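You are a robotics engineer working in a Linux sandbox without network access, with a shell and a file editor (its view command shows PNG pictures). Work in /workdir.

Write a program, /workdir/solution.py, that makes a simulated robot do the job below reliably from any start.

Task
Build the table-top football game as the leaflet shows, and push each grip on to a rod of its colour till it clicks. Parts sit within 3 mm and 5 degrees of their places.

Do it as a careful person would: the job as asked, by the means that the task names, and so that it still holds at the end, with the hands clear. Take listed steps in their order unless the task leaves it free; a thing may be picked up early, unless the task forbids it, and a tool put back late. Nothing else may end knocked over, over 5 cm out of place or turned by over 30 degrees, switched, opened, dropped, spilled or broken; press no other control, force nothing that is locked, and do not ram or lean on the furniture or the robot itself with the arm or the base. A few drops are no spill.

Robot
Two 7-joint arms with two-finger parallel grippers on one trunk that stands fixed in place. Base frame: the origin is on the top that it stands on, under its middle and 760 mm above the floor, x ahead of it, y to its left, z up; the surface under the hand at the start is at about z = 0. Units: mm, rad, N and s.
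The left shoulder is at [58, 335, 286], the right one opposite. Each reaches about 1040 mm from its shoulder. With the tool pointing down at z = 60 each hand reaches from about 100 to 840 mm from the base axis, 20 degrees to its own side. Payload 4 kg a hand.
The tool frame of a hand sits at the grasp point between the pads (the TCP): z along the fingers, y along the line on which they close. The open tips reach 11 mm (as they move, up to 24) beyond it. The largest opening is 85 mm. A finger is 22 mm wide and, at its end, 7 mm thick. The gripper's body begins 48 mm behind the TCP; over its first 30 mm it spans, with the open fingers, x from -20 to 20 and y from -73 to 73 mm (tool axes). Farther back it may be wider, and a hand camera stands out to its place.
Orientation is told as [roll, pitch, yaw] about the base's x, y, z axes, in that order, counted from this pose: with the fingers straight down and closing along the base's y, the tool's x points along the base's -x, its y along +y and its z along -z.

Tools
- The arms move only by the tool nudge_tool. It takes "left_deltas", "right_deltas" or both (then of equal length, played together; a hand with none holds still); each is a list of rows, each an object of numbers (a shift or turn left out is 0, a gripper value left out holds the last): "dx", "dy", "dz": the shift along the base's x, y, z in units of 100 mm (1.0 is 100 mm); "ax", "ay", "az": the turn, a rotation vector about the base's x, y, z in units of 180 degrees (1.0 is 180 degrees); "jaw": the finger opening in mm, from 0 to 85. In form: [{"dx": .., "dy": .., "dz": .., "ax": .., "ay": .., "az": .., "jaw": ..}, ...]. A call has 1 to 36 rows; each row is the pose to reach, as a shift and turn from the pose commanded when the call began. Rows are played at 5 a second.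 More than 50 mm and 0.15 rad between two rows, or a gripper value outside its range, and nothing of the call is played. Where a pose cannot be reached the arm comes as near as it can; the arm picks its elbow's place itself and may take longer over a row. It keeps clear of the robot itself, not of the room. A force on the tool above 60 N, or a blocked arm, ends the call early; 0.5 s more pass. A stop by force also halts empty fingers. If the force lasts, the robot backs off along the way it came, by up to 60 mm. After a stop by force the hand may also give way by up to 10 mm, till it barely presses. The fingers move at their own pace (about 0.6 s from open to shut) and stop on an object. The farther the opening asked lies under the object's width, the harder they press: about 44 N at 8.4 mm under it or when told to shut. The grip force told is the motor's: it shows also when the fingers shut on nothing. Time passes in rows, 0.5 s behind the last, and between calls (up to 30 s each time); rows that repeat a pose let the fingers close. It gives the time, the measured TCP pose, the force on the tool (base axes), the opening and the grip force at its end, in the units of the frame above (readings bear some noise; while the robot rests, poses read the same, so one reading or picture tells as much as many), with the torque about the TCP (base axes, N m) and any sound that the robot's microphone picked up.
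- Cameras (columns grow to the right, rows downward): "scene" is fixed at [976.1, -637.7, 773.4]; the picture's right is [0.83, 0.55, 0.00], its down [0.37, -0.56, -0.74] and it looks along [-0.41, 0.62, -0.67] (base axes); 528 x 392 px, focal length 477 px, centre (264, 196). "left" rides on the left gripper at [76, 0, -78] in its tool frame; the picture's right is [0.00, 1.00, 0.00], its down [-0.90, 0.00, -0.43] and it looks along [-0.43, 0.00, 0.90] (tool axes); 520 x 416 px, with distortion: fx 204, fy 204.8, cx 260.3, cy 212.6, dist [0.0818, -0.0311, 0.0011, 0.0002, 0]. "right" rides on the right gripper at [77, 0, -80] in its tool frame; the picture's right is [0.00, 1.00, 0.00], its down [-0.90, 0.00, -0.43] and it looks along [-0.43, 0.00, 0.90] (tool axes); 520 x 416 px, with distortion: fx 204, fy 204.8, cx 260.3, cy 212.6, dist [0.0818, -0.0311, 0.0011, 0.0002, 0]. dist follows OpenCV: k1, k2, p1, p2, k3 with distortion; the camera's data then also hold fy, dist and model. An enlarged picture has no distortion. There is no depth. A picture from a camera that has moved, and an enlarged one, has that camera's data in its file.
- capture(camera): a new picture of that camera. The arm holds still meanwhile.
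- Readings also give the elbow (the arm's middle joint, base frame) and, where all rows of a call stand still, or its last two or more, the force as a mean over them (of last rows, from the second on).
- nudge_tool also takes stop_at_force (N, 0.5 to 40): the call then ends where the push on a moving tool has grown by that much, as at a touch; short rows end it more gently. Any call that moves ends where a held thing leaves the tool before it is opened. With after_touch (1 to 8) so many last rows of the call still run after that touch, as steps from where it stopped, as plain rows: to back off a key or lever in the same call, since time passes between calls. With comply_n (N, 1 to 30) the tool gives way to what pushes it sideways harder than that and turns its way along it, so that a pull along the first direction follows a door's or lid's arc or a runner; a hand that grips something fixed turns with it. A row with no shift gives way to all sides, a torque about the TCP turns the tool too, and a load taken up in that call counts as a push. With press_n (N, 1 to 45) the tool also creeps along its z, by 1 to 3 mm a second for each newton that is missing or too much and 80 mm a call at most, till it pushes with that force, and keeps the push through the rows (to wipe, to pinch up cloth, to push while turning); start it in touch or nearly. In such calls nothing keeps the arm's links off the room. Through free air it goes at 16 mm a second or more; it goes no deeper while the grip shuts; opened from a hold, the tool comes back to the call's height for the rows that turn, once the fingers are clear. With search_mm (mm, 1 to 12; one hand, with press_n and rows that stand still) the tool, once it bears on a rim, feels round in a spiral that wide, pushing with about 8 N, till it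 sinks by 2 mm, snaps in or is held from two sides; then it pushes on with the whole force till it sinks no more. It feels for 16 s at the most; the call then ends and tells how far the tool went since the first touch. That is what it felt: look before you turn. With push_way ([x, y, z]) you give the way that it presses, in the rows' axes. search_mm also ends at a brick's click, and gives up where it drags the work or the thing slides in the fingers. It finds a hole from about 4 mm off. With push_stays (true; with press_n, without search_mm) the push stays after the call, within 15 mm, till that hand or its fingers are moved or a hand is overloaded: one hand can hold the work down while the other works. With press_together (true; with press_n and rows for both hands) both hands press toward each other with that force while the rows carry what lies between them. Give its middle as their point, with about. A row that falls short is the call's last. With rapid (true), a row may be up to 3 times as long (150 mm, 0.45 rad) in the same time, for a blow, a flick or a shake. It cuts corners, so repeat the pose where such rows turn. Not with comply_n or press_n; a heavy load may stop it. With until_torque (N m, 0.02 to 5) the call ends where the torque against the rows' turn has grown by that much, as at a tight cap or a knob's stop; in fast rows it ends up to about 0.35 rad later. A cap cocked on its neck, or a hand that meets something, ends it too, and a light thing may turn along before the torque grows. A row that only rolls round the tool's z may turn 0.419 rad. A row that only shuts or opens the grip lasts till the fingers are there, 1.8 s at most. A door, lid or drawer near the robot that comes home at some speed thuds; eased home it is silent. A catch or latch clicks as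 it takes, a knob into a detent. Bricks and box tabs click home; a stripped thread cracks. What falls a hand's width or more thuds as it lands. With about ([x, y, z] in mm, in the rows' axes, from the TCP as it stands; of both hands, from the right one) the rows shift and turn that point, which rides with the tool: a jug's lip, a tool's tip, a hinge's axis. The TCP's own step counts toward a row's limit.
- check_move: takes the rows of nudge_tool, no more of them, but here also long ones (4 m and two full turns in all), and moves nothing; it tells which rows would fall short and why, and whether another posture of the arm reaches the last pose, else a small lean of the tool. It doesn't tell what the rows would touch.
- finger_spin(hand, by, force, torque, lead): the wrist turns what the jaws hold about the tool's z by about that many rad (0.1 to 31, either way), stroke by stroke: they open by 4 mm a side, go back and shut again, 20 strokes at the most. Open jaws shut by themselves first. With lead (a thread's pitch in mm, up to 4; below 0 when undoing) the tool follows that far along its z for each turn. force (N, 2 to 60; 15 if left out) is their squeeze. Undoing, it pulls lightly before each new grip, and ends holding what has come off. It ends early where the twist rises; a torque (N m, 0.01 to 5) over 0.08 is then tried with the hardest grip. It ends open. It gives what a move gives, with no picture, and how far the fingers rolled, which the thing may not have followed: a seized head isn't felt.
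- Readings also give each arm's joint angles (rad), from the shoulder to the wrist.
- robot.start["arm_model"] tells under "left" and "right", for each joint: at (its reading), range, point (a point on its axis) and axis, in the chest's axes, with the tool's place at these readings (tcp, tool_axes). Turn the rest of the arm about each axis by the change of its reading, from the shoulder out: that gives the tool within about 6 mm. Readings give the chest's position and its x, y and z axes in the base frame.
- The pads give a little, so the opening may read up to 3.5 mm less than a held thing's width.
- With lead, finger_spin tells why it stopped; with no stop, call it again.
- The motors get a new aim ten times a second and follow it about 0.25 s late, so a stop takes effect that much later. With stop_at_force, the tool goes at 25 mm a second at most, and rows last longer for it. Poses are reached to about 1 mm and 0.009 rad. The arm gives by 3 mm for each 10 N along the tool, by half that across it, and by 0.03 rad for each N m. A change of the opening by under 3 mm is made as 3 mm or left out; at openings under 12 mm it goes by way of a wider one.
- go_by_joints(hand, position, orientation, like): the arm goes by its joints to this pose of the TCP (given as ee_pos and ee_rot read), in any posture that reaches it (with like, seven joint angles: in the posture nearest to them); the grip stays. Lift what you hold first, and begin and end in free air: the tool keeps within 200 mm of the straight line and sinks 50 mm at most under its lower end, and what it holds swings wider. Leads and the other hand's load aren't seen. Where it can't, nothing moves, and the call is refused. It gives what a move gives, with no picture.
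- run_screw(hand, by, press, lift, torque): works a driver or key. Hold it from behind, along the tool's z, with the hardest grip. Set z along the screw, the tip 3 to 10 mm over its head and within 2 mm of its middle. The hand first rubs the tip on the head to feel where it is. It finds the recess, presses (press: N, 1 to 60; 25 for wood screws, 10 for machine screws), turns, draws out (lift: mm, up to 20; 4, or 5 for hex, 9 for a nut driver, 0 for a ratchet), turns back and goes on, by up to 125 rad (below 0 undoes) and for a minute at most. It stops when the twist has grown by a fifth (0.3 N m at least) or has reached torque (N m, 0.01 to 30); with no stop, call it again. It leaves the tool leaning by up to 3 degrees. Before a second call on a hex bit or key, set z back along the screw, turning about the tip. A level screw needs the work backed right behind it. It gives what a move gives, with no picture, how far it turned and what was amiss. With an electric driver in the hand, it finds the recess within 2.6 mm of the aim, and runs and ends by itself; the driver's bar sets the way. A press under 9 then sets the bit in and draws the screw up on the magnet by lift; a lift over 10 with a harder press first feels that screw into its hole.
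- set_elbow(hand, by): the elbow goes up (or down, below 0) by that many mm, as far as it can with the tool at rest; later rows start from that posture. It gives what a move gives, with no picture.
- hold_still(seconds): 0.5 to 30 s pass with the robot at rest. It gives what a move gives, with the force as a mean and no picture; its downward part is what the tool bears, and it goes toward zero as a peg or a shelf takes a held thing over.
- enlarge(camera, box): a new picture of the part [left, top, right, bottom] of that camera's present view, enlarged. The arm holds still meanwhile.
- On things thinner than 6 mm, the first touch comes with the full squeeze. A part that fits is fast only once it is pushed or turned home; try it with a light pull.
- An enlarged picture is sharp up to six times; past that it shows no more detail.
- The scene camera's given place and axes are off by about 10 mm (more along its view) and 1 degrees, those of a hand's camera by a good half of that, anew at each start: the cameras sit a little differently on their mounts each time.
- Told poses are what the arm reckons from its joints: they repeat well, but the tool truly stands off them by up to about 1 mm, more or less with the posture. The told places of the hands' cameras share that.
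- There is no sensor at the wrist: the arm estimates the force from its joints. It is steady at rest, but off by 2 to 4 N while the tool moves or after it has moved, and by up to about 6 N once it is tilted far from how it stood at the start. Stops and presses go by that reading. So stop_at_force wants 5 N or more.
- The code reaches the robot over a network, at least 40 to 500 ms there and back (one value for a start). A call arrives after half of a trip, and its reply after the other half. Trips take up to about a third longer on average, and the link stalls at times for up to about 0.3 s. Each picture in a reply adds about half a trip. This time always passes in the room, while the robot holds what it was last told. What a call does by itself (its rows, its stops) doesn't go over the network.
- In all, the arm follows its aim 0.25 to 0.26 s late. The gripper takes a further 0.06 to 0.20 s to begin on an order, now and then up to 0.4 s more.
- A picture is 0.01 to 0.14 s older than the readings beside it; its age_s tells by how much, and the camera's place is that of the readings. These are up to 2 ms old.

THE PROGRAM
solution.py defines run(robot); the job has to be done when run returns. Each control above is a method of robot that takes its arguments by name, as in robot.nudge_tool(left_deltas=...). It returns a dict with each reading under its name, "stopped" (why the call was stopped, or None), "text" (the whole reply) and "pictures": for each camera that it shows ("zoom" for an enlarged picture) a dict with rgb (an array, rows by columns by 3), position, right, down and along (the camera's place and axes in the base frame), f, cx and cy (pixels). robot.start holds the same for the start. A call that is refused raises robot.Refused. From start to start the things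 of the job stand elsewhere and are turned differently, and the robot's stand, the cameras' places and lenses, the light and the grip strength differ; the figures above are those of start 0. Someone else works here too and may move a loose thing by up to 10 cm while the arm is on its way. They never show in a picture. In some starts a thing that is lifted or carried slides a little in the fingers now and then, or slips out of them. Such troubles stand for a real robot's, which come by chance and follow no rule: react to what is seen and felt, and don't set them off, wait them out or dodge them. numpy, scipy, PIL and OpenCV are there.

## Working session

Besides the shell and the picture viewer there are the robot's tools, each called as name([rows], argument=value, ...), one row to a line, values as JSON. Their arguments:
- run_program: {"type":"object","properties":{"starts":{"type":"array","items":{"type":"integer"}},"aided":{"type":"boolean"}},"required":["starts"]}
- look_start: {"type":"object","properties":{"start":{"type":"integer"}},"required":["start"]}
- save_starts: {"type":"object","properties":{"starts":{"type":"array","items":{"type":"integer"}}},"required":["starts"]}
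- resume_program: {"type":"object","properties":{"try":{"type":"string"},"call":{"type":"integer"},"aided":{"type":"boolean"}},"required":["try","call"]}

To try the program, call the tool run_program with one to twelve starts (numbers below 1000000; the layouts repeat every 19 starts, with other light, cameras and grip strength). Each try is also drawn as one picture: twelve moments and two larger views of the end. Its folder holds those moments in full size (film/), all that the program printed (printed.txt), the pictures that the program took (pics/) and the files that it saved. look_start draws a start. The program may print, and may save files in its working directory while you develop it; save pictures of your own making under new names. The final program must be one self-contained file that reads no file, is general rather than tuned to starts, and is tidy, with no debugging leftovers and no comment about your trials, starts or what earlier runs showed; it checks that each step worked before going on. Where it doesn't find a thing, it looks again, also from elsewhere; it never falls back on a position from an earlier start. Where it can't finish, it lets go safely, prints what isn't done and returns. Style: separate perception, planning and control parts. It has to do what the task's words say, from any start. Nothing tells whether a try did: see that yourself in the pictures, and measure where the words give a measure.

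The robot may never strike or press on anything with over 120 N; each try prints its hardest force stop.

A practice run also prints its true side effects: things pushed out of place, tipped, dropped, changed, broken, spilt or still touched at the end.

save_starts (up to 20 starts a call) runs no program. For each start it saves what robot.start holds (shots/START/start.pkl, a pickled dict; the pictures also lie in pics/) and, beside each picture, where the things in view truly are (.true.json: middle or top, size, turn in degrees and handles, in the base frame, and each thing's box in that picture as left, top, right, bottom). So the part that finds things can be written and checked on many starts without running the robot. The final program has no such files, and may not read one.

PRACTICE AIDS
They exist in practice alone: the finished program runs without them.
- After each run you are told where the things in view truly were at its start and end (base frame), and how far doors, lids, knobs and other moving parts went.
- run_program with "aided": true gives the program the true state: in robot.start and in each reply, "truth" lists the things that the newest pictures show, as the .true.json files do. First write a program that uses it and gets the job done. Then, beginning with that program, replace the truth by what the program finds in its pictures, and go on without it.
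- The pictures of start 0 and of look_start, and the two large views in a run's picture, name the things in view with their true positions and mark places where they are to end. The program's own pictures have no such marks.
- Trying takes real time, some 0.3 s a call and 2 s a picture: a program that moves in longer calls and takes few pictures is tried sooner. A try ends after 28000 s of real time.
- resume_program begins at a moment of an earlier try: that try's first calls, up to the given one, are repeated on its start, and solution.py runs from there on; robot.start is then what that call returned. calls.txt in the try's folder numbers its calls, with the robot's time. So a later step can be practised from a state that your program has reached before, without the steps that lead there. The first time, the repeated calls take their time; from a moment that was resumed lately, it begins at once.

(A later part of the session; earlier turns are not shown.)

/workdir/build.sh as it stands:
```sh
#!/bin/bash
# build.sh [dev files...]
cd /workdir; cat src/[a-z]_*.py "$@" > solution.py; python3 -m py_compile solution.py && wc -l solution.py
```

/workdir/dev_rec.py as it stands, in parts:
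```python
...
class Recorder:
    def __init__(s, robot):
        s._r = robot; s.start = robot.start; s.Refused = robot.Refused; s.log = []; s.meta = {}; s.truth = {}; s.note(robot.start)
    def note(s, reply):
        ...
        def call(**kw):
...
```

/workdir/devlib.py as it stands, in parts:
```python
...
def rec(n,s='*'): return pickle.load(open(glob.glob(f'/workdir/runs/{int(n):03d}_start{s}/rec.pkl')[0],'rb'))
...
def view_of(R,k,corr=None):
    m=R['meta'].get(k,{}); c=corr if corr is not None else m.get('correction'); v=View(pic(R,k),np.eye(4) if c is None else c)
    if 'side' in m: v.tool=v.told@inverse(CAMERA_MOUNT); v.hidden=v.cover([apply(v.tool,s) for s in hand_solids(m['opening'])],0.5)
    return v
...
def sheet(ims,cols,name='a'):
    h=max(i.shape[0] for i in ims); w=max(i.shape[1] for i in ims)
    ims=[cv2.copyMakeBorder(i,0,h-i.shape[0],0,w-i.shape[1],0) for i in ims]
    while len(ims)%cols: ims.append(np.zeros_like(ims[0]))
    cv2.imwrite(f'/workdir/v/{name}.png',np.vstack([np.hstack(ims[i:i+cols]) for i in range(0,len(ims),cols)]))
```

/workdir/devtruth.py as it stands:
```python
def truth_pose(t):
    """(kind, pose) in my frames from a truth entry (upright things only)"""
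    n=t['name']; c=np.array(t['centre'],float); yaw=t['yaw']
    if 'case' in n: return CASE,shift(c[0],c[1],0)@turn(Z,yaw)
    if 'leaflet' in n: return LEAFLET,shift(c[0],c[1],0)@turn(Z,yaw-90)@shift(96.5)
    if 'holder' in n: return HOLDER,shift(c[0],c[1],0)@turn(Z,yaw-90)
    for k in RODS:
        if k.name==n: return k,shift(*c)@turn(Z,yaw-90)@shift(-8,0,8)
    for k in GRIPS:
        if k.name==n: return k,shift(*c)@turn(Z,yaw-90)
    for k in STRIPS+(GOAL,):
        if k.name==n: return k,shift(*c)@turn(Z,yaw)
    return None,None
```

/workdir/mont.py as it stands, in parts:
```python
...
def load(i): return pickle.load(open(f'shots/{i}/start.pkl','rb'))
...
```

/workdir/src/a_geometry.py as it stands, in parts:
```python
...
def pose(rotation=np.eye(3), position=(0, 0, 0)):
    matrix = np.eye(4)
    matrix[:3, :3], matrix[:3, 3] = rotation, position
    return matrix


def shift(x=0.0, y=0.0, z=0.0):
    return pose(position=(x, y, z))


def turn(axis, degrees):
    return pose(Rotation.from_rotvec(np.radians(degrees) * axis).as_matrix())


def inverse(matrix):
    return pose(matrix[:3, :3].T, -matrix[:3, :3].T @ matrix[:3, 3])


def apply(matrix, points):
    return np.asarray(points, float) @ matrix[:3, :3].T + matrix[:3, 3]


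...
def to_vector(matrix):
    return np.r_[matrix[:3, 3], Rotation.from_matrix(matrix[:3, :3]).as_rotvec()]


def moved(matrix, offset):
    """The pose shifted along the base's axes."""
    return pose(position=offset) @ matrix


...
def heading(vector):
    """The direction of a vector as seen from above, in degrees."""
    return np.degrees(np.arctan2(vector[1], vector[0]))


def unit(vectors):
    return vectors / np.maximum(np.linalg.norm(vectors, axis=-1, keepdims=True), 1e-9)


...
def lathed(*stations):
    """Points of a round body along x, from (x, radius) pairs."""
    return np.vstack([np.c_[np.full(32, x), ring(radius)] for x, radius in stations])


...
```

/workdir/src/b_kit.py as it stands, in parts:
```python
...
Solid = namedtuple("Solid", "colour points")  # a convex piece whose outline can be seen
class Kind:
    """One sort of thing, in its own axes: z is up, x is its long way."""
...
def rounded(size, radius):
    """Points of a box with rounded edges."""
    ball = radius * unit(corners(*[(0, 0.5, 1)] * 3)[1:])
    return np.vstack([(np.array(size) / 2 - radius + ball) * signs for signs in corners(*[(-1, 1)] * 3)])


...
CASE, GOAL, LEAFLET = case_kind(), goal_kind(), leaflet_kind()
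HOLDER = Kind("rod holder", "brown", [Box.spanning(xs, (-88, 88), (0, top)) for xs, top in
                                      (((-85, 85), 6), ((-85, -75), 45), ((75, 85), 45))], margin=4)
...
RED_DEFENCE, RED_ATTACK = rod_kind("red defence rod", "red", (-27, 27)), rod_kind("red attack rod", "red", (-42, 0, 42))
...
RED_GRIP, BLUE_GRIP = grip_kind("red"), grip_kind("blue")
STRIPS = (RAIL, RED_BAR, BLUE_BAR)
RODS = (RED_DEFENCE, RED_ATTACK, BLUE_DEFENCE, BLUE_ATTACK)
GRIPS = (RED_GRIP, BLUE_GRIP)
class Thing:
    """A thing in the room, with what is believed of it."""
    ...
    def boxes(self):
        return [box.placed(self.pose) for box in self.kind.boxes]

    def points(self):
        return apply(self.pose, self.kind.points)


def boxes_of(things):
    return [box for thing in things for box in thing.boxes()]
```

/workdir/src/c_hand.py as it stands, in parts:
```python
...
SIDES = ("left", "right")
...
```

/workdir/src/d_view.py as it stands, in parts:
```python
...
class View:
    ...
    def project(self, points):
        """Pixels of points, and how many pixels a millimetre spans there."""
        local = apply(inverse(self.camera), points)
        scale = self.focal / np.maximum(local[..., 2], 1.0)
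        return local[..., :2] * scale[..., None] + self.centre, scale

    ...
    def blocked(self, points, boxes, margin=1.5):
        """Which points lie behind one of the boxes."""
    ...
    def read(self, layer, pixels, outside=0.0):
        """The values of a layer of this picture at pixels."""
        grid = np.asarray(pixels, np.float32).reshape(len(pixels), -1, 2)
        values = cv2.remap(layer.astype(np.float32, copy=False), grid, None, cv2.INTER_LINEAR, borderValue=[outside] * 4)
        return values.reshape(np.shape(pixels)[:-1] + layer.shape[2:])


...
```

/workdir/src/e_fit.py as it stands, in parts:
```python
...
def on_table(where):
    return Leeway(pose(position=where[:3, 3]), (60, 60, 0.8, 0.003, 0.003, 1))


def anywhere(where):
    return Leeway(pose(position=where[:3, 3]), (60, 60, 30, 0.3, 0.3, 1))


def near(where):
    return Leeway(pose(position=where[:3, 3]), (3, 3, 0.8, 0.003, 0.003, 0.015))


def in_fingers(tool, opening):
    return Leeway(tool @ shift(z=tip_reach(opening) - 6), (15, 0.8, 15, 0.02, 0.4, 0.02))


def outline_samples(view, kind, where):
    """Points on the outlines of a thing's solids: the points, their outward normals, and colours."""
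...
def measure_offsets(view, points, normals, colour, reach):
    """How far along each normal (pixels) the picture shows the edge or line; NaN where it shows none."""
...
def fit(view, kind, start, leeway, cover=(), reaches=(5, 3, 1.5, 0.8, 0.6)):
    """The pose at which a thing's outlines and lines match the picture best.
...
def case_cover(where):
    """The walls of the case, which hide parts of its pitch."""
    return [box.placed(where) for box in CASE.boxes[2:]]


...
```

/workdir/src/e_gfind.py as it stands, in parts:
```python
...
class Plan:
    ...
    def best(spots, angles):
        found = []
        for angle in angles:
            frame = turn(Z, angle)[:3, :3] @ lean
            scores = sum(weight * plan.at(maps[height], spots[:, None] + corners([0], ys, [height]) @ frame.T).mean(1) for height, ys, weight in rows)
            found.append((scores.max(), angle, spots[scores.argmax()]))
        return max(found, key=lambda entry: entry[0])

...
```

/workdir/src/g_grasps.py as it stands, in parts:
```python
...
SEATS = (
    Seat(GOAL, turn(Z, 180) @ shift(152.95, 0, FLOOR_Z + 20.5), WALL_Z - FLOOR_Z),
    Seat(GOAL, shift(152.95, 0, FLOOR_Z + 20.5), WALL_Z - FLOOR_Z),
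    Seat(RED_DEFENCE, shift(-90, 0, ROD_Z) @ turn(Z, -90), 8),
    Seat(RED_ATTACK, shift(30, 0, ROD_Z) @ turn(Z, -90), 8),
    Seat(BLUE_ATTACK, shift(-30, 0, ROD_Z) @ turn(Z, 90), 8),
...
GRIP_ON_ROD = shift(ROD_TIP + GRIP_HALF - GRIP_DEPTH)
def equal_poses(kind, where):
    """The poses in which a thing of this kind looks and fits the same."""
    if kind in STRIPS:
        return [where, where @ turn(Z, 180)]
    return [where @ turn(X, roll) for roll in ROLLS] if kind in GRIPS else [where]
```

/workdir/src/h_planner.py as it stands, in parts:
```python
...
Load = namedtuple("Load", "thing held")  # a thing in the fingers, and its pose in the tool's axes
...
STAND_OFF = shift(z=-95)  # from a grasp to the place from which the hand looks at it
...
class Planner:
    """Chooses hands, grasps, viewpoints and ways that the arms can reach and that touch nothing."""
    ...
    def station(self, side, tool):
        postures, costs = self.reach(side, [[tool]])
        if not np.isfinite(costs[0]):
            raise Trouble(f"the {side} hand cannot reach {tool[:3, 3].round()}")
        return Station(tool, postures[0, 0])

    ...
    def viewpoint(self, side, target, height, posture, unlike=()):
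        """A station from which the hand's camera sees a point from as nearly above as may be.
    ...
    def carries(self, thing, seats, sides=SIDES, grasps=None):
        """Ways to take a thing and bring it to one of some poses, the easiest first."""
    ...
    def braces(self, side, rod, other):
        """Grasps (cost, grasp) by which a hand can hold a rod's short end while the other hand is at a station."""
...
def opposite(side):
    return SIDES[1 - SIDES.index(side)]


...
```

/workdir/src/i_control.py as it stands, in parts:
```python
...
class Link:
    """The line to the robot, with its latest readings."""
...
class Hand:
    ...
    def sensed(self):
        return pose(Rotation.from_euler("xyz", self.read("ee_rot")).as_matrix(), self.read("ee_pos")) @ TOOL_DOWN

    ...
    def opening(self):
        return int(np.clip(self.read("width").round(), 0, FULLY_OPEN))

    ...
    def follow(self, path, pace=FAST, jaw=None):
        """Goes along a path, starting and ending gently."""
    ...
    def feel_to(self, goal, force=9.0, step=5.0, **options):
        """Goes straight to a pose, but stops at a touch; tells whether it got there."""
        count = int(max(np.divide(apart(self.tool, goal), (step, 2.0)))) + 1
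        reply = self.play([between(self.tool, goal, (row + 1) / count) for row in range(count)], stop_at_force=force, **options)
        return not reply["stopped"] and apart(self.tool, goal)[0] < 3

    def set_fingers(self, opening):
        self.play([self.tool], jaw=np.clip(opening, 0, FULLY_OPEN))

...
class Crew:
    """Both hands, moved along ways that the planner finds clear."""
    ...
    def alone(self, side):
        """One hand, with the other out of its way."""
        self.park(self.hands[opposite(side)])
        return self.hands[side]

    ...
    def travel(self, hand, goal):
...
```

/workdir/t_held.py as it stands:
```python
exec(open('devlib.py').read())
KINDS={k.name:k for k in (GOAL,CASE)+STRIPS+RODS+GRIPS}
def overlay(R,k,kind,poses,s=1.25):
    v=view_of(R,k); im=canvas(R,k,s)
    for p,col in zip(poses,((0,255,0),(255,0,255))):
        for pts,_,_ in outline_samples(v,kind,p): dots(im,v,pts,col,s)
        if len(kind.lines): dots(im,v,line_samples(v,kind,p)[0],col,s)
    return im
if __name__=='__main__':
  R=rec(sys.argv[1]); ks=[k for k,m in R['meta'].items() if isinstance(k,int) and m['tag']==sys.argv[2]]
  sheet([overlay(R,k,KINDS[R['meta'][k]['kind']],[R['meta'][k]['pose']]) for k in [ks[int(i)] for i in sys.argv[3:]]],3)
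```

View /workdir/v/a.png

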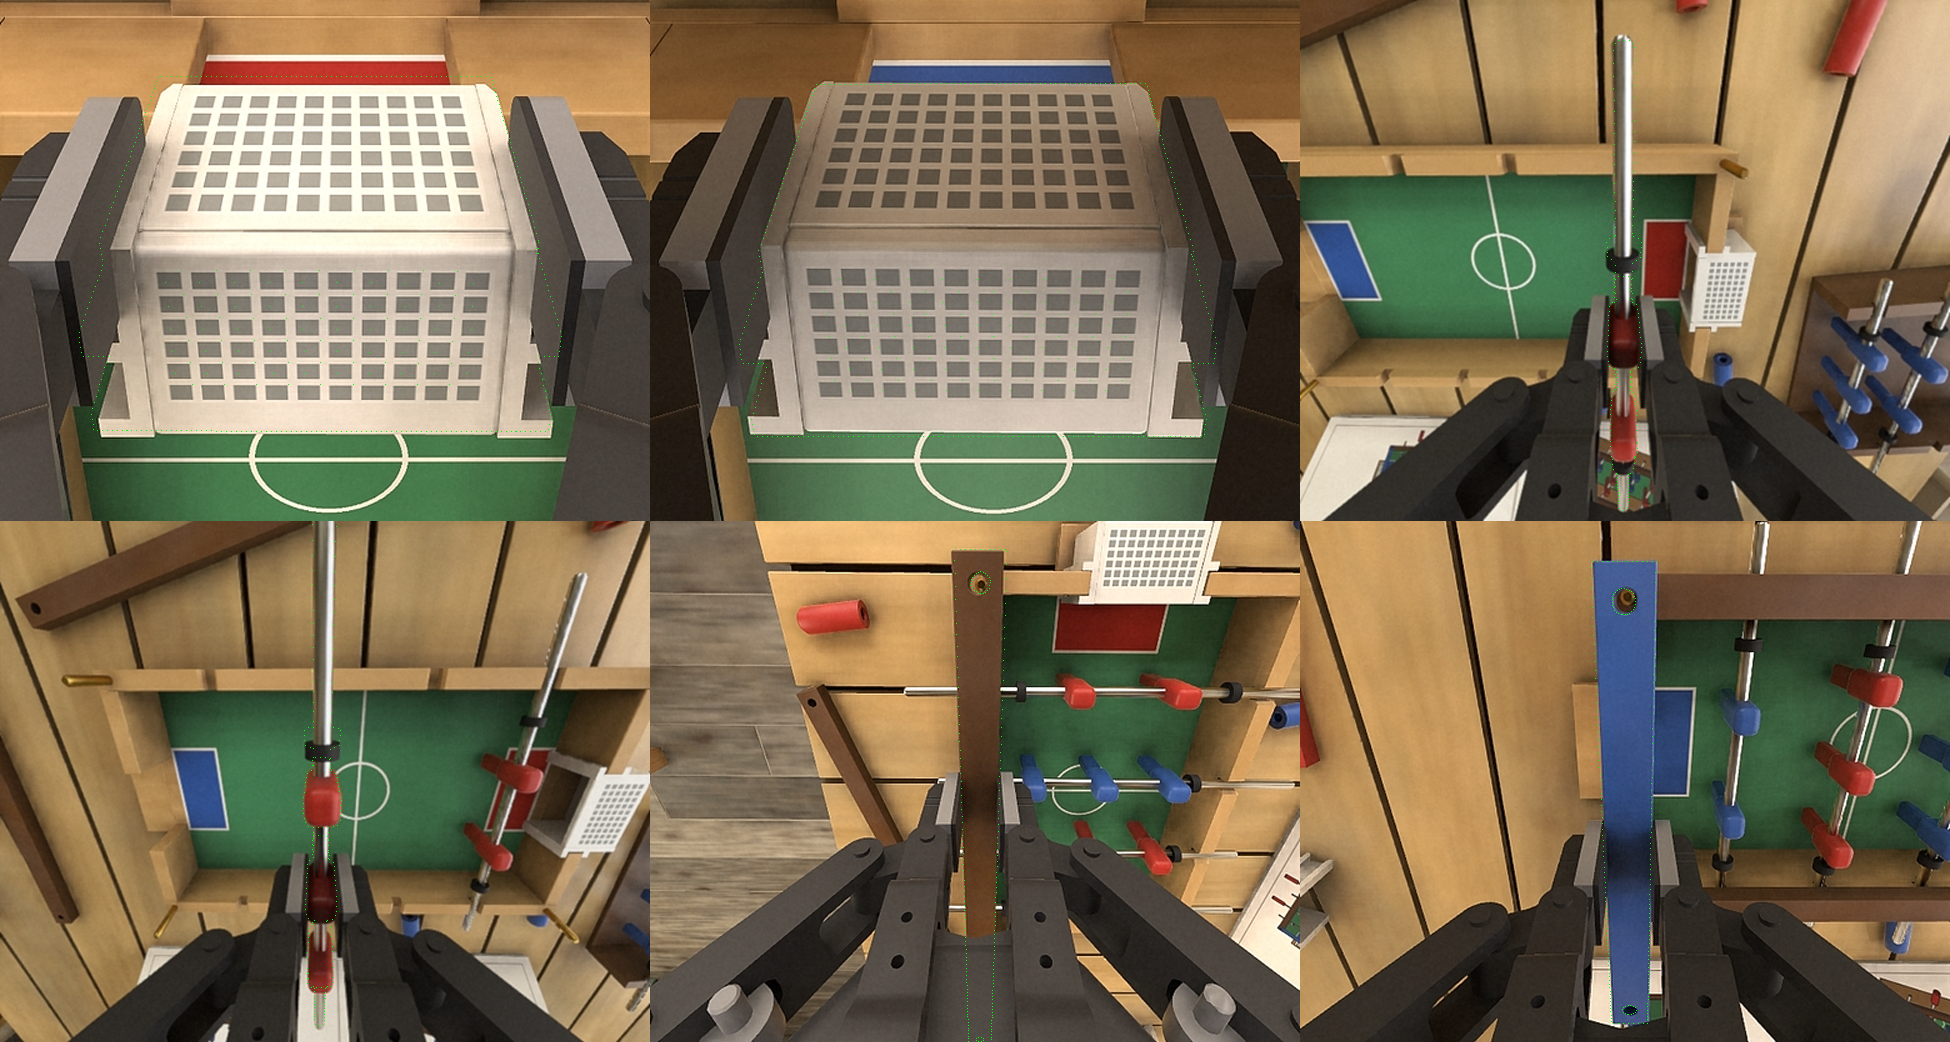

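```bash
cd /workdir && python3 - <<'E'
exec(open('devlib.py').read())
R=rec(12); s=R['meta']['state']
open('dev_state.py','w').write('\nimport pickle as _p\nSTATE=_p.loads(%r)\n'%pickle.dumps(s))
print(R['log'][48][2]['text'][:600])
E
cat > dev_grip.py <<'E'
def explore(R):
    link = Link(R); P = Planner(R.start); crew = Crew(link, P); H = crew.hands
    KINDS = {k.name: k for k in (GOAL, CASE, LEAFLET, HOLDER) + STRIPS + RODS + GRIPS}
    P.things = [Thing(KINDS[n], p) for n, p, _ in STATE['things']]
    for s in SIDES: H[s].correction = STATE['corrections'][s]
    def look(h, tag, pts=None, m=12, **k):
        v = h.look(pts, m); R.meta[len(R.log)] = dict(tag=tag, side=h.side, opening=h.opening(), correction=h.correction, **k); return v
    def tru(kind, p):
        return min([t for t in R.newest if truth_pose(t)[0] is kind], key=lambda t: np.linalg.norm(truth_pose(t)[1][:3, 3] - p[:3, 3]))
    def others(*skip): return boxes_of([t for t in P.things if t not in skip])
    C = [t for t in P.things if t.kind is CASE][0]
    h = crew.alone('right')
    rods = {t.kind: t for t in P.things if t.kind in RODS}
    tools = []
    for i in range(4):
        rod = rods[RED_DEFENCE]; st = P.viewpoint('right', rod.pose[:3, 3], 230, h.station().posture, tools); tools.append(st.tool); crew.travel(h, st)
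        look(h, 'case', apply(C.pose, CASE.points), pose=C.pose)
        look(h, 'rod', apply(rod.pose, [(27, 0, 0), (65, 0, 0), (27, 0, -33), (27, 0, 17)]), 10, kind=rod.kind.name, pose=rod.pose)
        look(h, 'rod', apply(rod.pose, [(80, 0, 0), (125, 0, 0)]), 8, kind=rod.kind.name, pose=rod.pose)
    rod = rods[RED_DEFENCE]; best = None
    for t in [t for t in P.things if t.kind is RED_GRIP]:
        for c in itertools.islice(P.carries(t, equal_poses(RED_GRIP, rod.pose @ GRIP_ON_ROD)), 12):
            b = next(P.braces(opposite(c.side), rod, P.station(c.side, c.seat @ c.grasp.tool)), None)
            if b and (best is None or c.cost + b[0] < best[0]): best = (c.cost + b[0], c, b[1])
    _, c, b = best; t, g = c.thing, c.grasp; A = crew.alone(c.side); B = H[opposite(c.side)]; local = inverse(rod.pose) @ c.seat
    crew.travel(A, P.station(A.side, t.pose @ g.tool @ STAND_OFF))
    v = look(A, 'pick', t.points(), kind=t.kind.name, pose=t.pose); f = fit(v, t.kind, t.pose, on_table(t.pose), others(t)); t.pose = f.pose; print('pick', f.support, f.seen)
    A.feel_to(t.pose @ g.tool, jaw=g.opening); A.set_fingers(4); print('width', A.read('width'), A.read('gripper_force'))
    A.load = Load(t, inverse(g.tool)); A.follow([moved(A.tool, (0, 0, 45))], A.SLOW)
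    aim = lambda back: rod.pose @ shift(back) @ local @ inverse(A.load.held)
    crew.travel(A, P.station(A.side, aim(32)))
    crew.travel(B, P.station(B.side, rod.pose @ b.tool @ STAND_OFF))
    v = look(B, 'tail', rod.points(), kind=rod.kind.name, pose=rod.pose); f = fit(v, rod.kind, rod.pose, near(rod.pose), others(rod)); print('tail', f.support, f.seen, to_vector(inverse(rod.pose) @ f.pose))
    print(B.feel_to(f.pose @ b.tool, jaw=b.opening)); B.set_fingers(0); print('B width', B.read('width'), B.read('gripper_force'), B.read('ft_force'))
    v = look(A, 'held', np.vstack([apply(A.tool @ A.load.held, t.kind.points), apply(rod.pose, [(60, 0, 0)])]), kind=t.kind.name, pose=A.tool @ A.load.held, rod=rod.pose)
    f = fit(v, t.kind, A.tool @ A.load.held, in_fingers(A.tool, 16)); print('held', f.support, f.seen, to_vector(inverse(A.tool @ A.load.held) @ f.pose))
    f = fit(v, rod.kind, rod.pose, near(rod.pose), others(rod, t)); print('tip', f.support, f.seen, to_vector(inverse(rod.pose) @ f.pose)); rod.pose = f.pose
    A.follow([aim(25)], A.SLOW); print('call', len(R.log))
    def report(tag):
        print(tag, 'A', (inverse(rod.pose @ GRIP_ON_ROD) @ A.sensed() @ A.load.held)[:3, 3], rod.pose[:3, :3].T @ A.read('ft_force'), 'B', (inverse(rod.pose) @ B.sensed())[:3, 3], rod.pose[:3, :3].T @ B.read('ft_force'))
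    report('before')
    for back in (20, 17, 14, 11, 8, 5, 2, -1, -4, -7, -10, -13):
        goal = aim(back); delta = -3 if back < 20 else -5
        d = rod.pose[:3, 0] * delta / 100
        r = link.call('nudge_tool', **{A.side + '_deltas': [dict(dx=d[0], dy=d[1], dz=d[2])] * 2}); report(back)
        if 'click' in r['text'] or r['stopped'] or np.linalg.norm(A.read('ft_force')) > 45: break
    look(A, 'pushed', np.vstack([apply(A.tool @ A.load.held, t.kind.points), apply(rod.pose, [(60, 0, 0)])]))
    print([(t['name'], t['centre']) for t in R.newest if 'grip' in t['name'] or 'red def' in t['name']])
    B.set_fingers(20); report('B open'); A.set_fingers(26); A.load = None; A.follow([A.tool @ STAND_OFF]); A.set_fingers(85)
    look(A, 'pushed', apply(rod.pose, [(60, 0, 0), (150, 0, 0)]), 15, rod=rod.pose); B.follow([B.tool @ STAND_OFF])
E
./build.sh devtruth.py dev_rec.py dev_state.py dev_grip.py
```

```text
time: 140.5
left_ee_pos: [524.6, 200.3, 86.5]
left_ee_rot: [-0.004, -0.239, -1.564]
left_ft_force: [-0.6, -1.4, 1.1]
left_torque: [0.27, -0.11, 0.03]
left_width: 54.8
left_gripper_force: 16.6
left_joint angles: [-0.15, 0.703, -0.415, 1.735, 0.045, 0.707, -1.78]
left_elbow: [326.0, 375.9, 607.9]
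right_ee_pos: [214.4, -766.6, 380.2]
right_ee_rot: [-0.004, -0.003, -2.77]
right_ft_force: [2.1, 1.7, -1.4]
right_torque: [-0.28, 0.3, 0.14]
right_width: 85.2
right_gripper_force: 0.2
right_joint angles: [-1.401, 0.382, -0.276, 1.164, 0.105, 1.613, 1.518]
right_elbow: [80.9, -483.9, 677.0]
left joints a
1316 solution.py
```

resume_program(try="012_start0", call=167, aided=true)

```text
start 0: the program ran to its end; ended at 384 s after 0 calls; force stops 0; side effects: none; picture: runs/013_start0/film.png
truly, at the start (base frame, mm): football game case middle [525.0, 25.0, 41.0], turned 90.0 degrees; red defence rod middle [443.0, -338.0, 34.0], turned 96.0 degrees; blue attack rod middle [414.0, -251.0, 34.0], turned -84.0 degrees; red attack rod middle [447.0, -383.0, 34.0], turned 96.0 degrees; blue defence rod middle [419.0, -295.0, 34.0], turned -84.0 degrees; goal middle [334.0, 385.0, 21.0], turned 104.0 degrees; side rail middle [684.0, 91.0, 6.0], turned -74.0 degrees; red end bar middle [599.0, 367.0, 6.0], turned 174.0 degrees; goal middle [438.0, 404.0, 21.0], turned 79.0 degrees; side rail middle [530.0, 311.0, 6.0], turned 178.0 degrees; blue end bar middle [607.0, 428.0, 6.0], turned -171.0 degrees; red grip middle [700.0, -101.0, 8.0], turned 97.0 degrees; blue grip middle [403.0, -161.0, 8.0], turned -83.0 degrees; red grip middle [668.0, -196.0, 8.0], turned 80.0 degrees; blue grip middle [371.0, -40.0, 8.0], turned -79.0 degrees; rod holder middle [431.0, -317.0, 23.0], turned 96.0 degrees
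truly, at the end (base frame, mm): football game case middle [525.0, 25.0, 41.0], turned 90.0 degrees; red defence rod middle [534.0, -66.0, 40.0], turned 90.0 degrees; blue attack rod middle [518.0, -5.0, 40.0], turned -90.0 degrees; red attack rod middle [534.0, 55.0, 40.0], turned 90.0 degrees; blue defence rod middle [516.0, 115.0, 40.0], turned -90.0 degrees; goal middle [408.0, 413.0, 21.0], turned 68.0 degrees; side rail middle [445.0, 24.0, 60.0], turned -90.0 degrees; red end bar middle [525.0, -118.0, 72.0], turned -180.0 degrees; goal middle [526.0, -128.0, 33.0], turned -89.0 degrees; side rail middle [605.0, 25.0, 60.0], turned 90.0 degrees; blue end bar middle [525.0, 168.0, 72.0], turned -180.0 degrees; red grip middle [700.0, -101.0, 8.0], turned 97.0 degrees; blue grip middle [403.0, -161.0, 8.0], turned -83.0 degrees; red grip middle [668.0, -196.0, 8.0], turned 80.0 degrees; blue grip middle [371.0, -40.0, 8.0], turned -79.0 degrees; rod holder middle [431.0, -317.0, 23.0], turned 96.0 degrees
Traceback (most recent call last):
  File "solution.py", line 1261, in run
    try: explore(R)
         ~~~~~~~^^^
  File "solution.py", line 1268, in explore
    link = Link(R); P = Planner(R.start); crew = Crew(link, P); H = crew.hands
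                                                 ~~~~^^^^^^^^^
  File "solution.py", line 1196, in __init__
    self.hands = {side: Hand(link, side) for side in SIDES}
                        ~~~~^^^^^^^^^^^^
  File "solution.py", line 1106, in __init__
    self.lens = {key: link.readings["pictures"][side][key] for key in ("f", "cx", "cy")}
                      ~~~~~~~~~~~~~~~~~~~~~~~~~^^^^^^
KeyError: 'left'
```

```bash
cd /workdir && cat > mkstate.py <<'E'
exec(open('devlib.py').read())
R=rec(sys.argv[1]); s=R['meta']['state']
st={k:v for k,v in R['start'].items() if k in('arm_model','chest axes','chest position')}
st['pictures']={k:{**{a:p[a] for a in('f','cx','cy')},'rgb':np.zeros((*p['rgb'].shape[:2],0))} for k,p in R['start']['pictures'].items()}
s['start']=st
open('dev_state.py','w').write('\nimport pickle as _p\nSTATE=_p.loads(%r)\n'%pickle.dumps(s))
E
python3 mkstate.py 12
sed -i 's/s._r = robot; s.start = robot.start;/s._r = robot; s.start = {**robot.start, **globals().get("STATE", {}).get("start", {})};/' dev_rec.py
./build.sh devtruth.py dev_rec.py dev_state.py dev_grip.py
```

```text
1316 solution.py
```

resume_program(try="012_start0", call=167, aided=true)

```text
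start 0: the program ran to its end; ended at 448 s after 24 calls; force stops 0; side effects: kicker red attack grip is still touched; picture: runs/014_start0/film.png
truly, at the start (base frame, mm): football game case middle [525.0, 25.0, 41.0], turned 90.0 degrees; red defence rod middle [443.0, -338.0, 34.0], turned 96.0 degrees; blue attack rod middle [414.0, -251.0, 34.0], turned -84.0 degrees; red attack rod middle [447.0, -383.0, 34.0], turned 96.0 degrees; blue defence rod middle [419.0, -295.0, 34.0], turned -84.0 degrees; goal middle [334.0, 385.0, 21.0], turned 104.0 degrees; side rail middle [684.0, 91.0, 6.0], turned -74.0 degrees; red end bar middle [599.0, 367.0, 6.0], turned 174.0 degrees; goal middle [438.0, 404.0, 21.0], turned 79.0 degrees; side rail middle [530.0, 311.0, 6.0], turned 178.0 degrees; blue end bar middle [607.0, 428.0, 6.0], turned -171.0 degrees; red grip middle [700.0, -101.0, 8.0], turned 97.0 degrees; blue grip middle [403.0, -161.0, 8.0], turned -83.0 degrees; red grip middle [668.0, -196.0, 8.0], turned 80.0 degrees; blue grip middle [371.0, -40.0, 8.0], turned -79.0 degrees; rod holder middle [431.0, -317.0, 23.0], turned 96.0 degrees
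truly, at the end (base frame, mm): football game case middle [525.0, 25.0, 41.0], turned 90.0 degrees; red defence rod middle [534.0, -66.0, 40.0], turned 90.0 degrees; blue attack rod middle [518.0, -5.0, 40.0], turned -90.0 degrees; red attack rod middle [534.0, 55.0, 40.0], turned 90.0 degrees; blue defence rod middle [516.0, 115.0, 40.0], turned -90.0 degrees; goal middle [408.0, 413.0, 21.0], turned 68.0 degrees; side rail middle [445.0, 24.0, 60.0], turned -90.0 degrees; red end bar middle [525.0, -118.0, 72.0], turned -180.0 degrees; goal middle [526.0, -128.0, 33.0], turned -89.0 degrees; side rail middle [605.0, 25.0, 60.0], turned 90.0 degrees; blue end bar middle [525.0, 168.0, 72.0], turned -180.0 degrees; red grip middle [700.0, -101.0, 8.0], turned 97.0 degrees; blue grip middle [403.0, -161.0, 8.0], turned -83.0 degrees; red grip middle [668.0, -197.0, 51.0], turned 82.0 degrees; blue grip middle [371.0, -40.0, 8.0], turned -79.0 degrees; rod holder middle [431.0, -317.0, 23.0], turned 96.0 degrees
   [3 set_elbow] None | left hand out of reach, approached as far as the arm can: row 1
pick 0.5849056603773585 1.0
width 15.6 43.4
Traceback (most recent call last):
  File "solution.py", line 1261, in run
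    try: explore(R)
         ~~~~~~~^^^
  File "solution.py", line 1297, in explore
    crew.travel(A, P.station(A.side, aim(32)))
    ~~~~~~~~~~~^^^^^^^^^^^^^^^^^^^^^^^^^^^^^^^
  File "solution.py", line 1215, in travel
    raise Trouble(f"the {hand.side} hand has no clear way to {goal.tool[:3, 3].round()}")
<run_path>.Trouble: the right hand has no clear way to [685. -64.  67.]
```

```bash
cd /workdir && sed -i 's/    crew.travel(A, P.station(A.side, aim(32)))/    crew.travel(A, P.station(A.side, moved(aim(32), (0, 0, 45)))); A.follow([aim(32)], A.SLOW)/; s/for i in range(4):/for i in range(0):/' dev_grip.py && ./build.sh devtruth.py dev_rec.py dev_state.py dev_grip.py; cat > t_rod.py <<'E'
exec(open('t_held.py').read().split("if __name__")[0])
R=rec(14); ims=[]
for k,m in R['meta'].items():
    if isinstance(k,int) and m['tag']=='case':
        v=view_of(R,k); f=fit(v,CASE,m['pose'],anywhere(m['pose']),case_cover(m['pose'])); p=f.pose@SEATS[2].pose@shift(float(sys.argv[1]),0,float(sys.argv[2]))
        print(f.support,f.seen,f.pose[:3,3])
        ims+=[overlay(R,k+1,RED_DEFENCE,[p],0.95),overlay(R,k+2,RED_DEFENCE,[p],0.95)]
sheet(ims[::2]+ims[1::2],4)
E
python3 t_rod.py 0.7 0
```

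```text
1316 solution.py
0.7073170731707317 0.9425287356321839 [526.49  26.45  -6.09]
0.9156626506024096 0.4715909090909091 [525.37  25.4    0.4 ]
0.7861271676300579 1.0 [525.63  25.29  -0.5 ]
0.5316455696202531 0.9028571428571428 [525.66  25.52  -0.5 ]
```

resume_program(try="012_start0", call=167, aided=true)

```text
start 0: the program ran to its end; ended at 450 s after 35 calls; force stops 0; side effects: none; picture: runs/015_start0/film.png
truly, at the start (base frame, mm): football game case middle [525.0, 25.0, 41.0], turned 90.0 degrees; red defence rod middle [443.0, -338.0, 34.0], turned 96.0 degrees; blue attack rod middle [414.0, -251.0, 34.0], turned -84.0 degrees; red attack rod middle [447.0, -383.0, 34.0], turned 96.0 degrees; blue defence rod middle [419.0, -295.0, 34.0], turned -84.0 degrees; goal middle [334.0, 385.0, 21.0], turned 104.0 degrees; side rail middle [684.0, 91.0, 6.0], turned -74.0 degrees; red end bar middle [599.0, 367.0, 6.0], turned 174.0 degrees; goal middle [438.0, 404.0, 21.0], turned 79.0 degrees; side rail middle [530.0, 311.0, 6.0], turned 178.0 degrees; blue end bar middle [607.0, 428.0, 6.0], turned -171.0 degrees; red grip middle [700.0, -101.0, 8.0], turned 97.0 degrees; blue grip middle [403.0, -161.0, 8.0], turned -83.0 degrees; red grip middle [668.0, -196.0, 8.0], turned 80.0 degrees; blue grip middle [371.0, -40.0, 8.0], turned -79.0 degrees; rod holder middle [431.0, -317.0, 23.0], turned 96.0 degrees
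truly, at the end (base frame, mm): football game case middle [518.0, 23.0, 41.0], turned 91.0 degrees; red defence rod middle [521.0, -67.0, 40.0], turned 91.0 degrees; blue attack rod middle [513.0, -7.0, 40.0], turned -89.0 degrees; red attack rod middle [528.0, 53.0, 40.0], turned 91.0 degrees; blue defence rod middle [509.0, 113.0, 40.0], turned -89.0 degrees; goal middle [408.0, 413.0, 21.0], turned 68.0 degrees; side rail middle [439.0, 21.0, 60.0], turned -89.0 degrees; red end bar middle [521.0, -119.0, 72.0], turned -179.0 degrees; goal middle [522.0, -130.0, 33.0], turned -88.0 degrees; side rail middle [598.0, 25.0, 60.0], turned 91.0 degrees; blue end bar middle [514.0, 166.0, 72.0], turned -179.0 degrees; red grip middle [700.0, -101.0, 8.0], turned 97.0 degrees; blue grip middle [403.0, -161.0, 8.0], turned -83.0 degrees; red grip middle [627.0, -70.0, 9.0], turned 94.0 degrees; blue grip middle [371.0, -40.0, 8.0], turned -79.0 degrees; football game leaflet middle [235.0, 36.0, 133.0], turned 89.0 degrees
 the arm can: row 1
pick 0.7098765432098766 1.0
width 15.6 43.9
tail 0.4329268292682927 0.70995670995671 [ 1.58 -0.87 -2.86  0.    0.   -0.  ]
True
B width 5.6 41.7 [-0.9 -0.5  0. ]
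held 0.8484848484848485 0.5076923076923077 [-1.17  0.01  0.17 -0.    0.13 -0.  ]
tip 0.38271604938271603 0.11842105263157894 [-0.84 -0.44 -3.39 -0.    0.    0.  ]
call 16
before A [23.87 -0.89  0.06] [0.99 0.49 1.61] B [-102.94   -0.12   14.04] [-0.8  -0.3  -0.31]
20 A [19.37 -1.17  0.43] [1.1  1.19 0.81] B [-102.94   -0.02   14.04] [-0.9  -0.3  -0.21]
17 A [16.89 -1.16  0.31] [ 3.3   0.48 -0.28] B [-103.44   -0.12   14.03] [-2.    0.31  0.09]
14 A [15.06 -1.11  0.58] [ 6.81  0.97 -0.35] B [-105.04   -0.11   14.02] [-4.11  0.02  1.07]
11 A [13.73 -0.9   0.56] [9.6  1.05 0.07] B [-106.24   -0.3    13.91] [-5.8   1.13  1.46]
8 A [12.38 -1.19  0.94] [11.61  1.95 -0.62] B [-107.74   -0.29   14.  ] [-7.51  2.53  2.55]
5 A [10.7  -1.54  2.4 ] [13.22  2.34 -0.61] B [-109.24   -0.29   13.69] [-9.2   2.54  2.24]
2 A [ 9.65 -1.96  2.88] [15.81  2.03 -0.09] B [-110.54   -0.28   13.58] [-11.51   2.15   2.52]
-1 A [ 7.94 -2.34  3.45] [18.32  2.31 -0.57] B [-111.84   -0.58   13.58] [-13.41   2.66   3.51]
-4 A [ 7.42 -3.12  4.13] [20.62  2.5  -0.96] B [-112.64   -0.47   13.27] [-15.01   2.77   4.  ]
-7 A [ 6.28 -4.2   5.01] [23.41  1.79 -0.24] B [-113.44   -0.67   13.36] [-16.11   2.87   3.19]
-10 A [ 4.94 -5.33  5.88] [26.01  0.58 -0.92] B [-114.64   -0.56   13.46] [-18.31   3.48   3.78]
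-13 A [ 3.53 -6.1   6.65] [28.4   0.47 -0.11] B [-115.94   -0.66   13.05] [-19.81   3.39   4.47]
[('red defence rod', [520.0, -68.0, 42.0]), ('red grip', [700.0, -101.0, 8.0]), ('blue grip', [403.0, -161.0, 8.0]), ('red grip', [655.0, -71.0, 47.0]), ('blue grip', [371.0, -40.0, 8.0])]
B open A [-4.82 -3.94  2.07] [14.9   0.13 -0.1 ] B [-111.34   -0.28   13.68] [-12.91   2.36   3.11]
Traceback (most recent call last):
  File "solution.py", line 1261, in run
    try: explore(R)
         ~~~~~~~^^^
  File "solution.py", line 1316, in explore
    look(A, 'pushed', apply(rod.pose, [(60, 0, 0), (150, 0, 0)]), 15, rod=rod.pose); B.follow([B.tool @ STAND_OFF])
                                                                                     ~~~~~~~~^^^^^^^^^^^^^^^^^^^^^^
  File "solution.py", line 1151, in follow
    raise Trouble(f"the {self.side} hand did not get to {path[-1][:3, 3].round()}: {reply['stopped'] or 'out of reach'}")
<run_path>.Trouble: the left hand did not get to [415. -65. 155.]: out of reach
```

View /workdir/v/a.png

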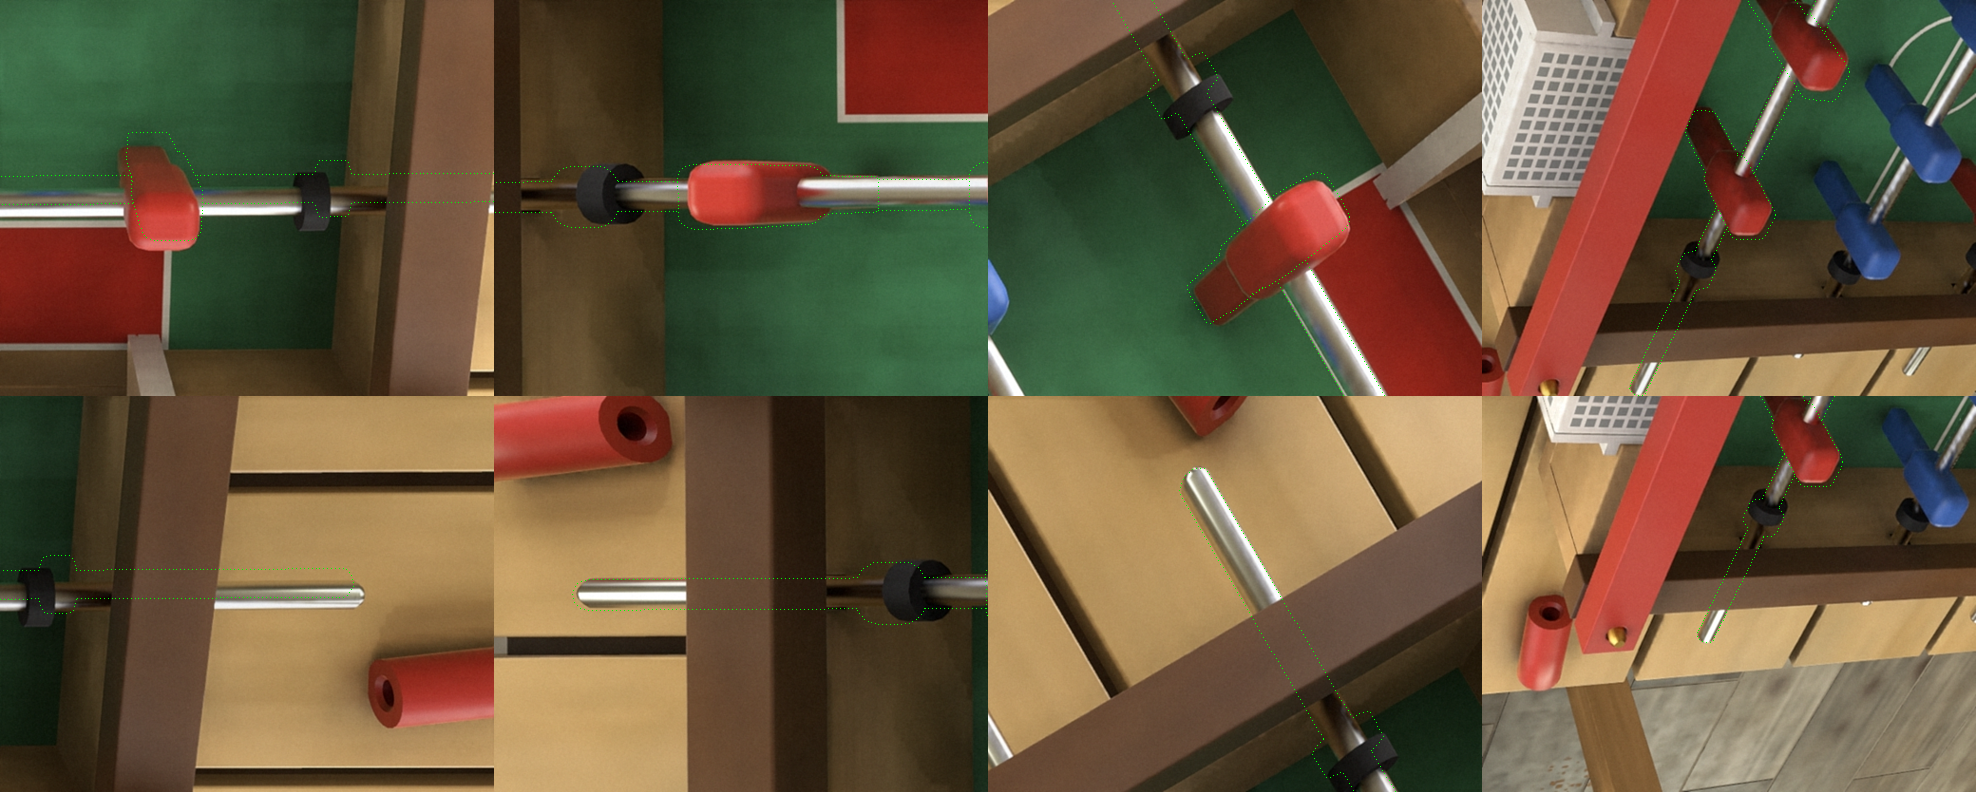

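```bash
cd /workdir && cat > t_shape.py <<'E'
exec(open('t_held.py').read().split("if __name__")[0])
R=rec(14); print({t['name']:t['size'] for t in R['log'][-8][2]['truth']} if 'truth' in R['log'][-8][2] else '')
S=rec(12)['meta']['state']; KINDS.update({k.name:k for k in (LEAFLET,HOLDER)}); T=[Thing(KINDS[n],p) for n,p,l in S['things'] if l is not None]
C=[p for n,p,l in S['things'] if n=='case'][0]
V=[]
for k,m in R['meta'].items():
    if isinstance(k,int) and m['tag']=='case':
        v=view_of(R,k); f=fit(v,CASE,C,near(C),case_cover(C)+boxes_of(T)); print('%.2f %.2f'%(f.support,f.seen),f.pose[:3,3],heading(f.pose[:3,0]))
        V+=[(k+j,view_of(R,k+j),f.pose) for j in (0,1,2)]
P0=dict(ax=0.7,z=48.,r=3.,tip=123.,tail=-107.,cx=59.,ch=2.5,cr=6.,mx=27.,bx=12.,by=12.,top=17.,bot=-11.,rr=2.5,lx=10.,ly=8.,foot=-33.,lr=1.0,lat=0.,roll=0.)
names=list(P0)
def kind_of(p):
    s=[Solid('steel',lathed((p['tail'],p['r']-1),(p['tail']+1,p['r']),(p['tip']-1,p['r']),(p['tip'],p['r']-1)))]
    s+=[Solid('black',lathed((x-p['ch'],p['cr']),(x+p['ch'],p['cr']))) for x in(-p['cx'],p['cx'])]
    for x in(-p['mx'],p['mx']):
        s.append(Solid('red',rounded((p['bx'],p['by'],p['top']-p['bot']),p['rr'])+(x,0,(p['top']+p['bot'])/2)))
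        s.append(Solid('red',rounded((p['lx'],p['ly'],-7-p['foot']),p['lr'])+(x,0,(-7+p['foot'])/2)))
    return Kind('r','red',RED_DEFENCE.boxes,s)
def where(p,c): return c@shift(-90,0,p['z'])@turn(Z,-90)@shift(p['ax'],p['lat'])@turn(X,p['roll'])
cover=[b for t in T if t.kind not in RODS for b in t.boxes()]
x=np.r_[list(P0.values()),np.zeros(2*len(V)//3)]; n=len(names)
for reach in (3,2,1.5,1,0.7):
    p=dict(zip(names,x)); K=kind_of(p); obs=[]
    for i,(k,v,c) in enumerate(V):
        sh=x[n+2*(i//3):][:2]; w=moved(where(p,c),v.camera[:3,:2]@sh)
        for j,(pts,nr,col) in enumerate(outline_samples(v,K,w)):
            if not len(pts): continue
            px=v.project(pts)[0]; ok=~v.blocked(pts,cover+case_cover(c),2)&(px>4).all(1)&(px<(515,412)).all(1)&(v.read(v.hidden,px)<0.1)
            if ok.sum()<2: continue
            o=measure_offsets(v,pts[ok],nr[ok],col,reach); g=np.isfinite(o)
            if g.any(): obs.append((i,j,(px[ok]+o[:,None]*nr[ok])[g],nr[ok][g],v.project(pts[ok])[1][g]))
    def res(x):
        p=dict(zip(names,x)); K=kind_of(p); out=[x[n:]*3,(x[:n]-list(P0.values()))*0.05]
        for i,j,px,nr,sc in obs:
            k,v,c=V[i]; w=moved(where(p,c),v.camera[:3,:2]@x[n+2*(i//3):][:2]); q=v.project(apply(w,K.solids[j].points))[0]
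            h=q[cv2.convexHull(q.astype(np.float32),returnPoints=False)[:,0]]; N=unit((np.roll(h,-1,0)-h)@[[0,-1],[1,0]])
            out.append((px@N.T-(h*N).sum(1)).max(1)/sc)
        return np.concatenate(out)
    r=least_squares(res,x,loss='cauchy',f_scale=reach*0.3,diff_step=None,max_nfev=12); x=r.x
print({k:round(float(v),2) for k,v in zip(names,x)},x[n:],np.median(np.abs(r.fun)))
p=dict(zip(names,x)); K=kind_of(p)
ims=[overlay(R,k,K,[moved(where(p,c),v.camera[:3,:2]@x[n+2*(i//3):][:2])],0.95) for i,(k,v,c) in enumerate(V)]
sheet(ims[1::3]+ims[2::3],4)
E
python3 t_shape.py
```

```text
{'football game case': [352.0, 170.0, 82.0], 'red defence rod': [12.0, 50.0, 230.0], 'blue attack rod': [12.0, 50.0, 230.0], 'red attack rod': [12.0, 50.0, 230.0], 'blue defence rod': [12.0, 50.0, 230.0], 'goal': [34.0, 64.0, 41.0], 'side rail': [304.0, 16.0, 12.0], 'red end bar': [178.0, 16.0, 12.0], 'blue end bar': [178.0, 16.0, 12.0], 'red grip': [16.0, 16.0, 40.0], 'blue grip': [16.0, 16.0, 40.0], 'rod holder': [176.0, 170.0, 45.0]}
1.00 0.55 [525.7   25.84   0.5 ] 90.0929782207983
1.00 0.40 [525.39  25.4    0.39] 90.09874045554737
1.00 0.66 [525.67  25.27   0.07] 90.11043893430177
1.00 0.17 [525.62  24.83  -0.01] 90.05127180184233
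{'ax': -1.43, 'z': 49.01, 'r': 2.54, 'tip': 124.63, 'tail': -104.71, 'cx': 59.3, 'ch': 2.49, 'cr': 5.89, 'mx': 27.93, 'bx': 14.05, 'by': 12.18, 'top': 15.87, 'bot': -12.13, 'rr': 4.24, 'lx': 7.47, 'ly': 7.39, 'foot': -28.74, 'lr': 0.01, 'lat': -0.51, 'roll': 0.02} [-0.03  0.01  0.   -0.04 -0.06 -0.02  0.46 -0.01] 0.1603125457098073
```

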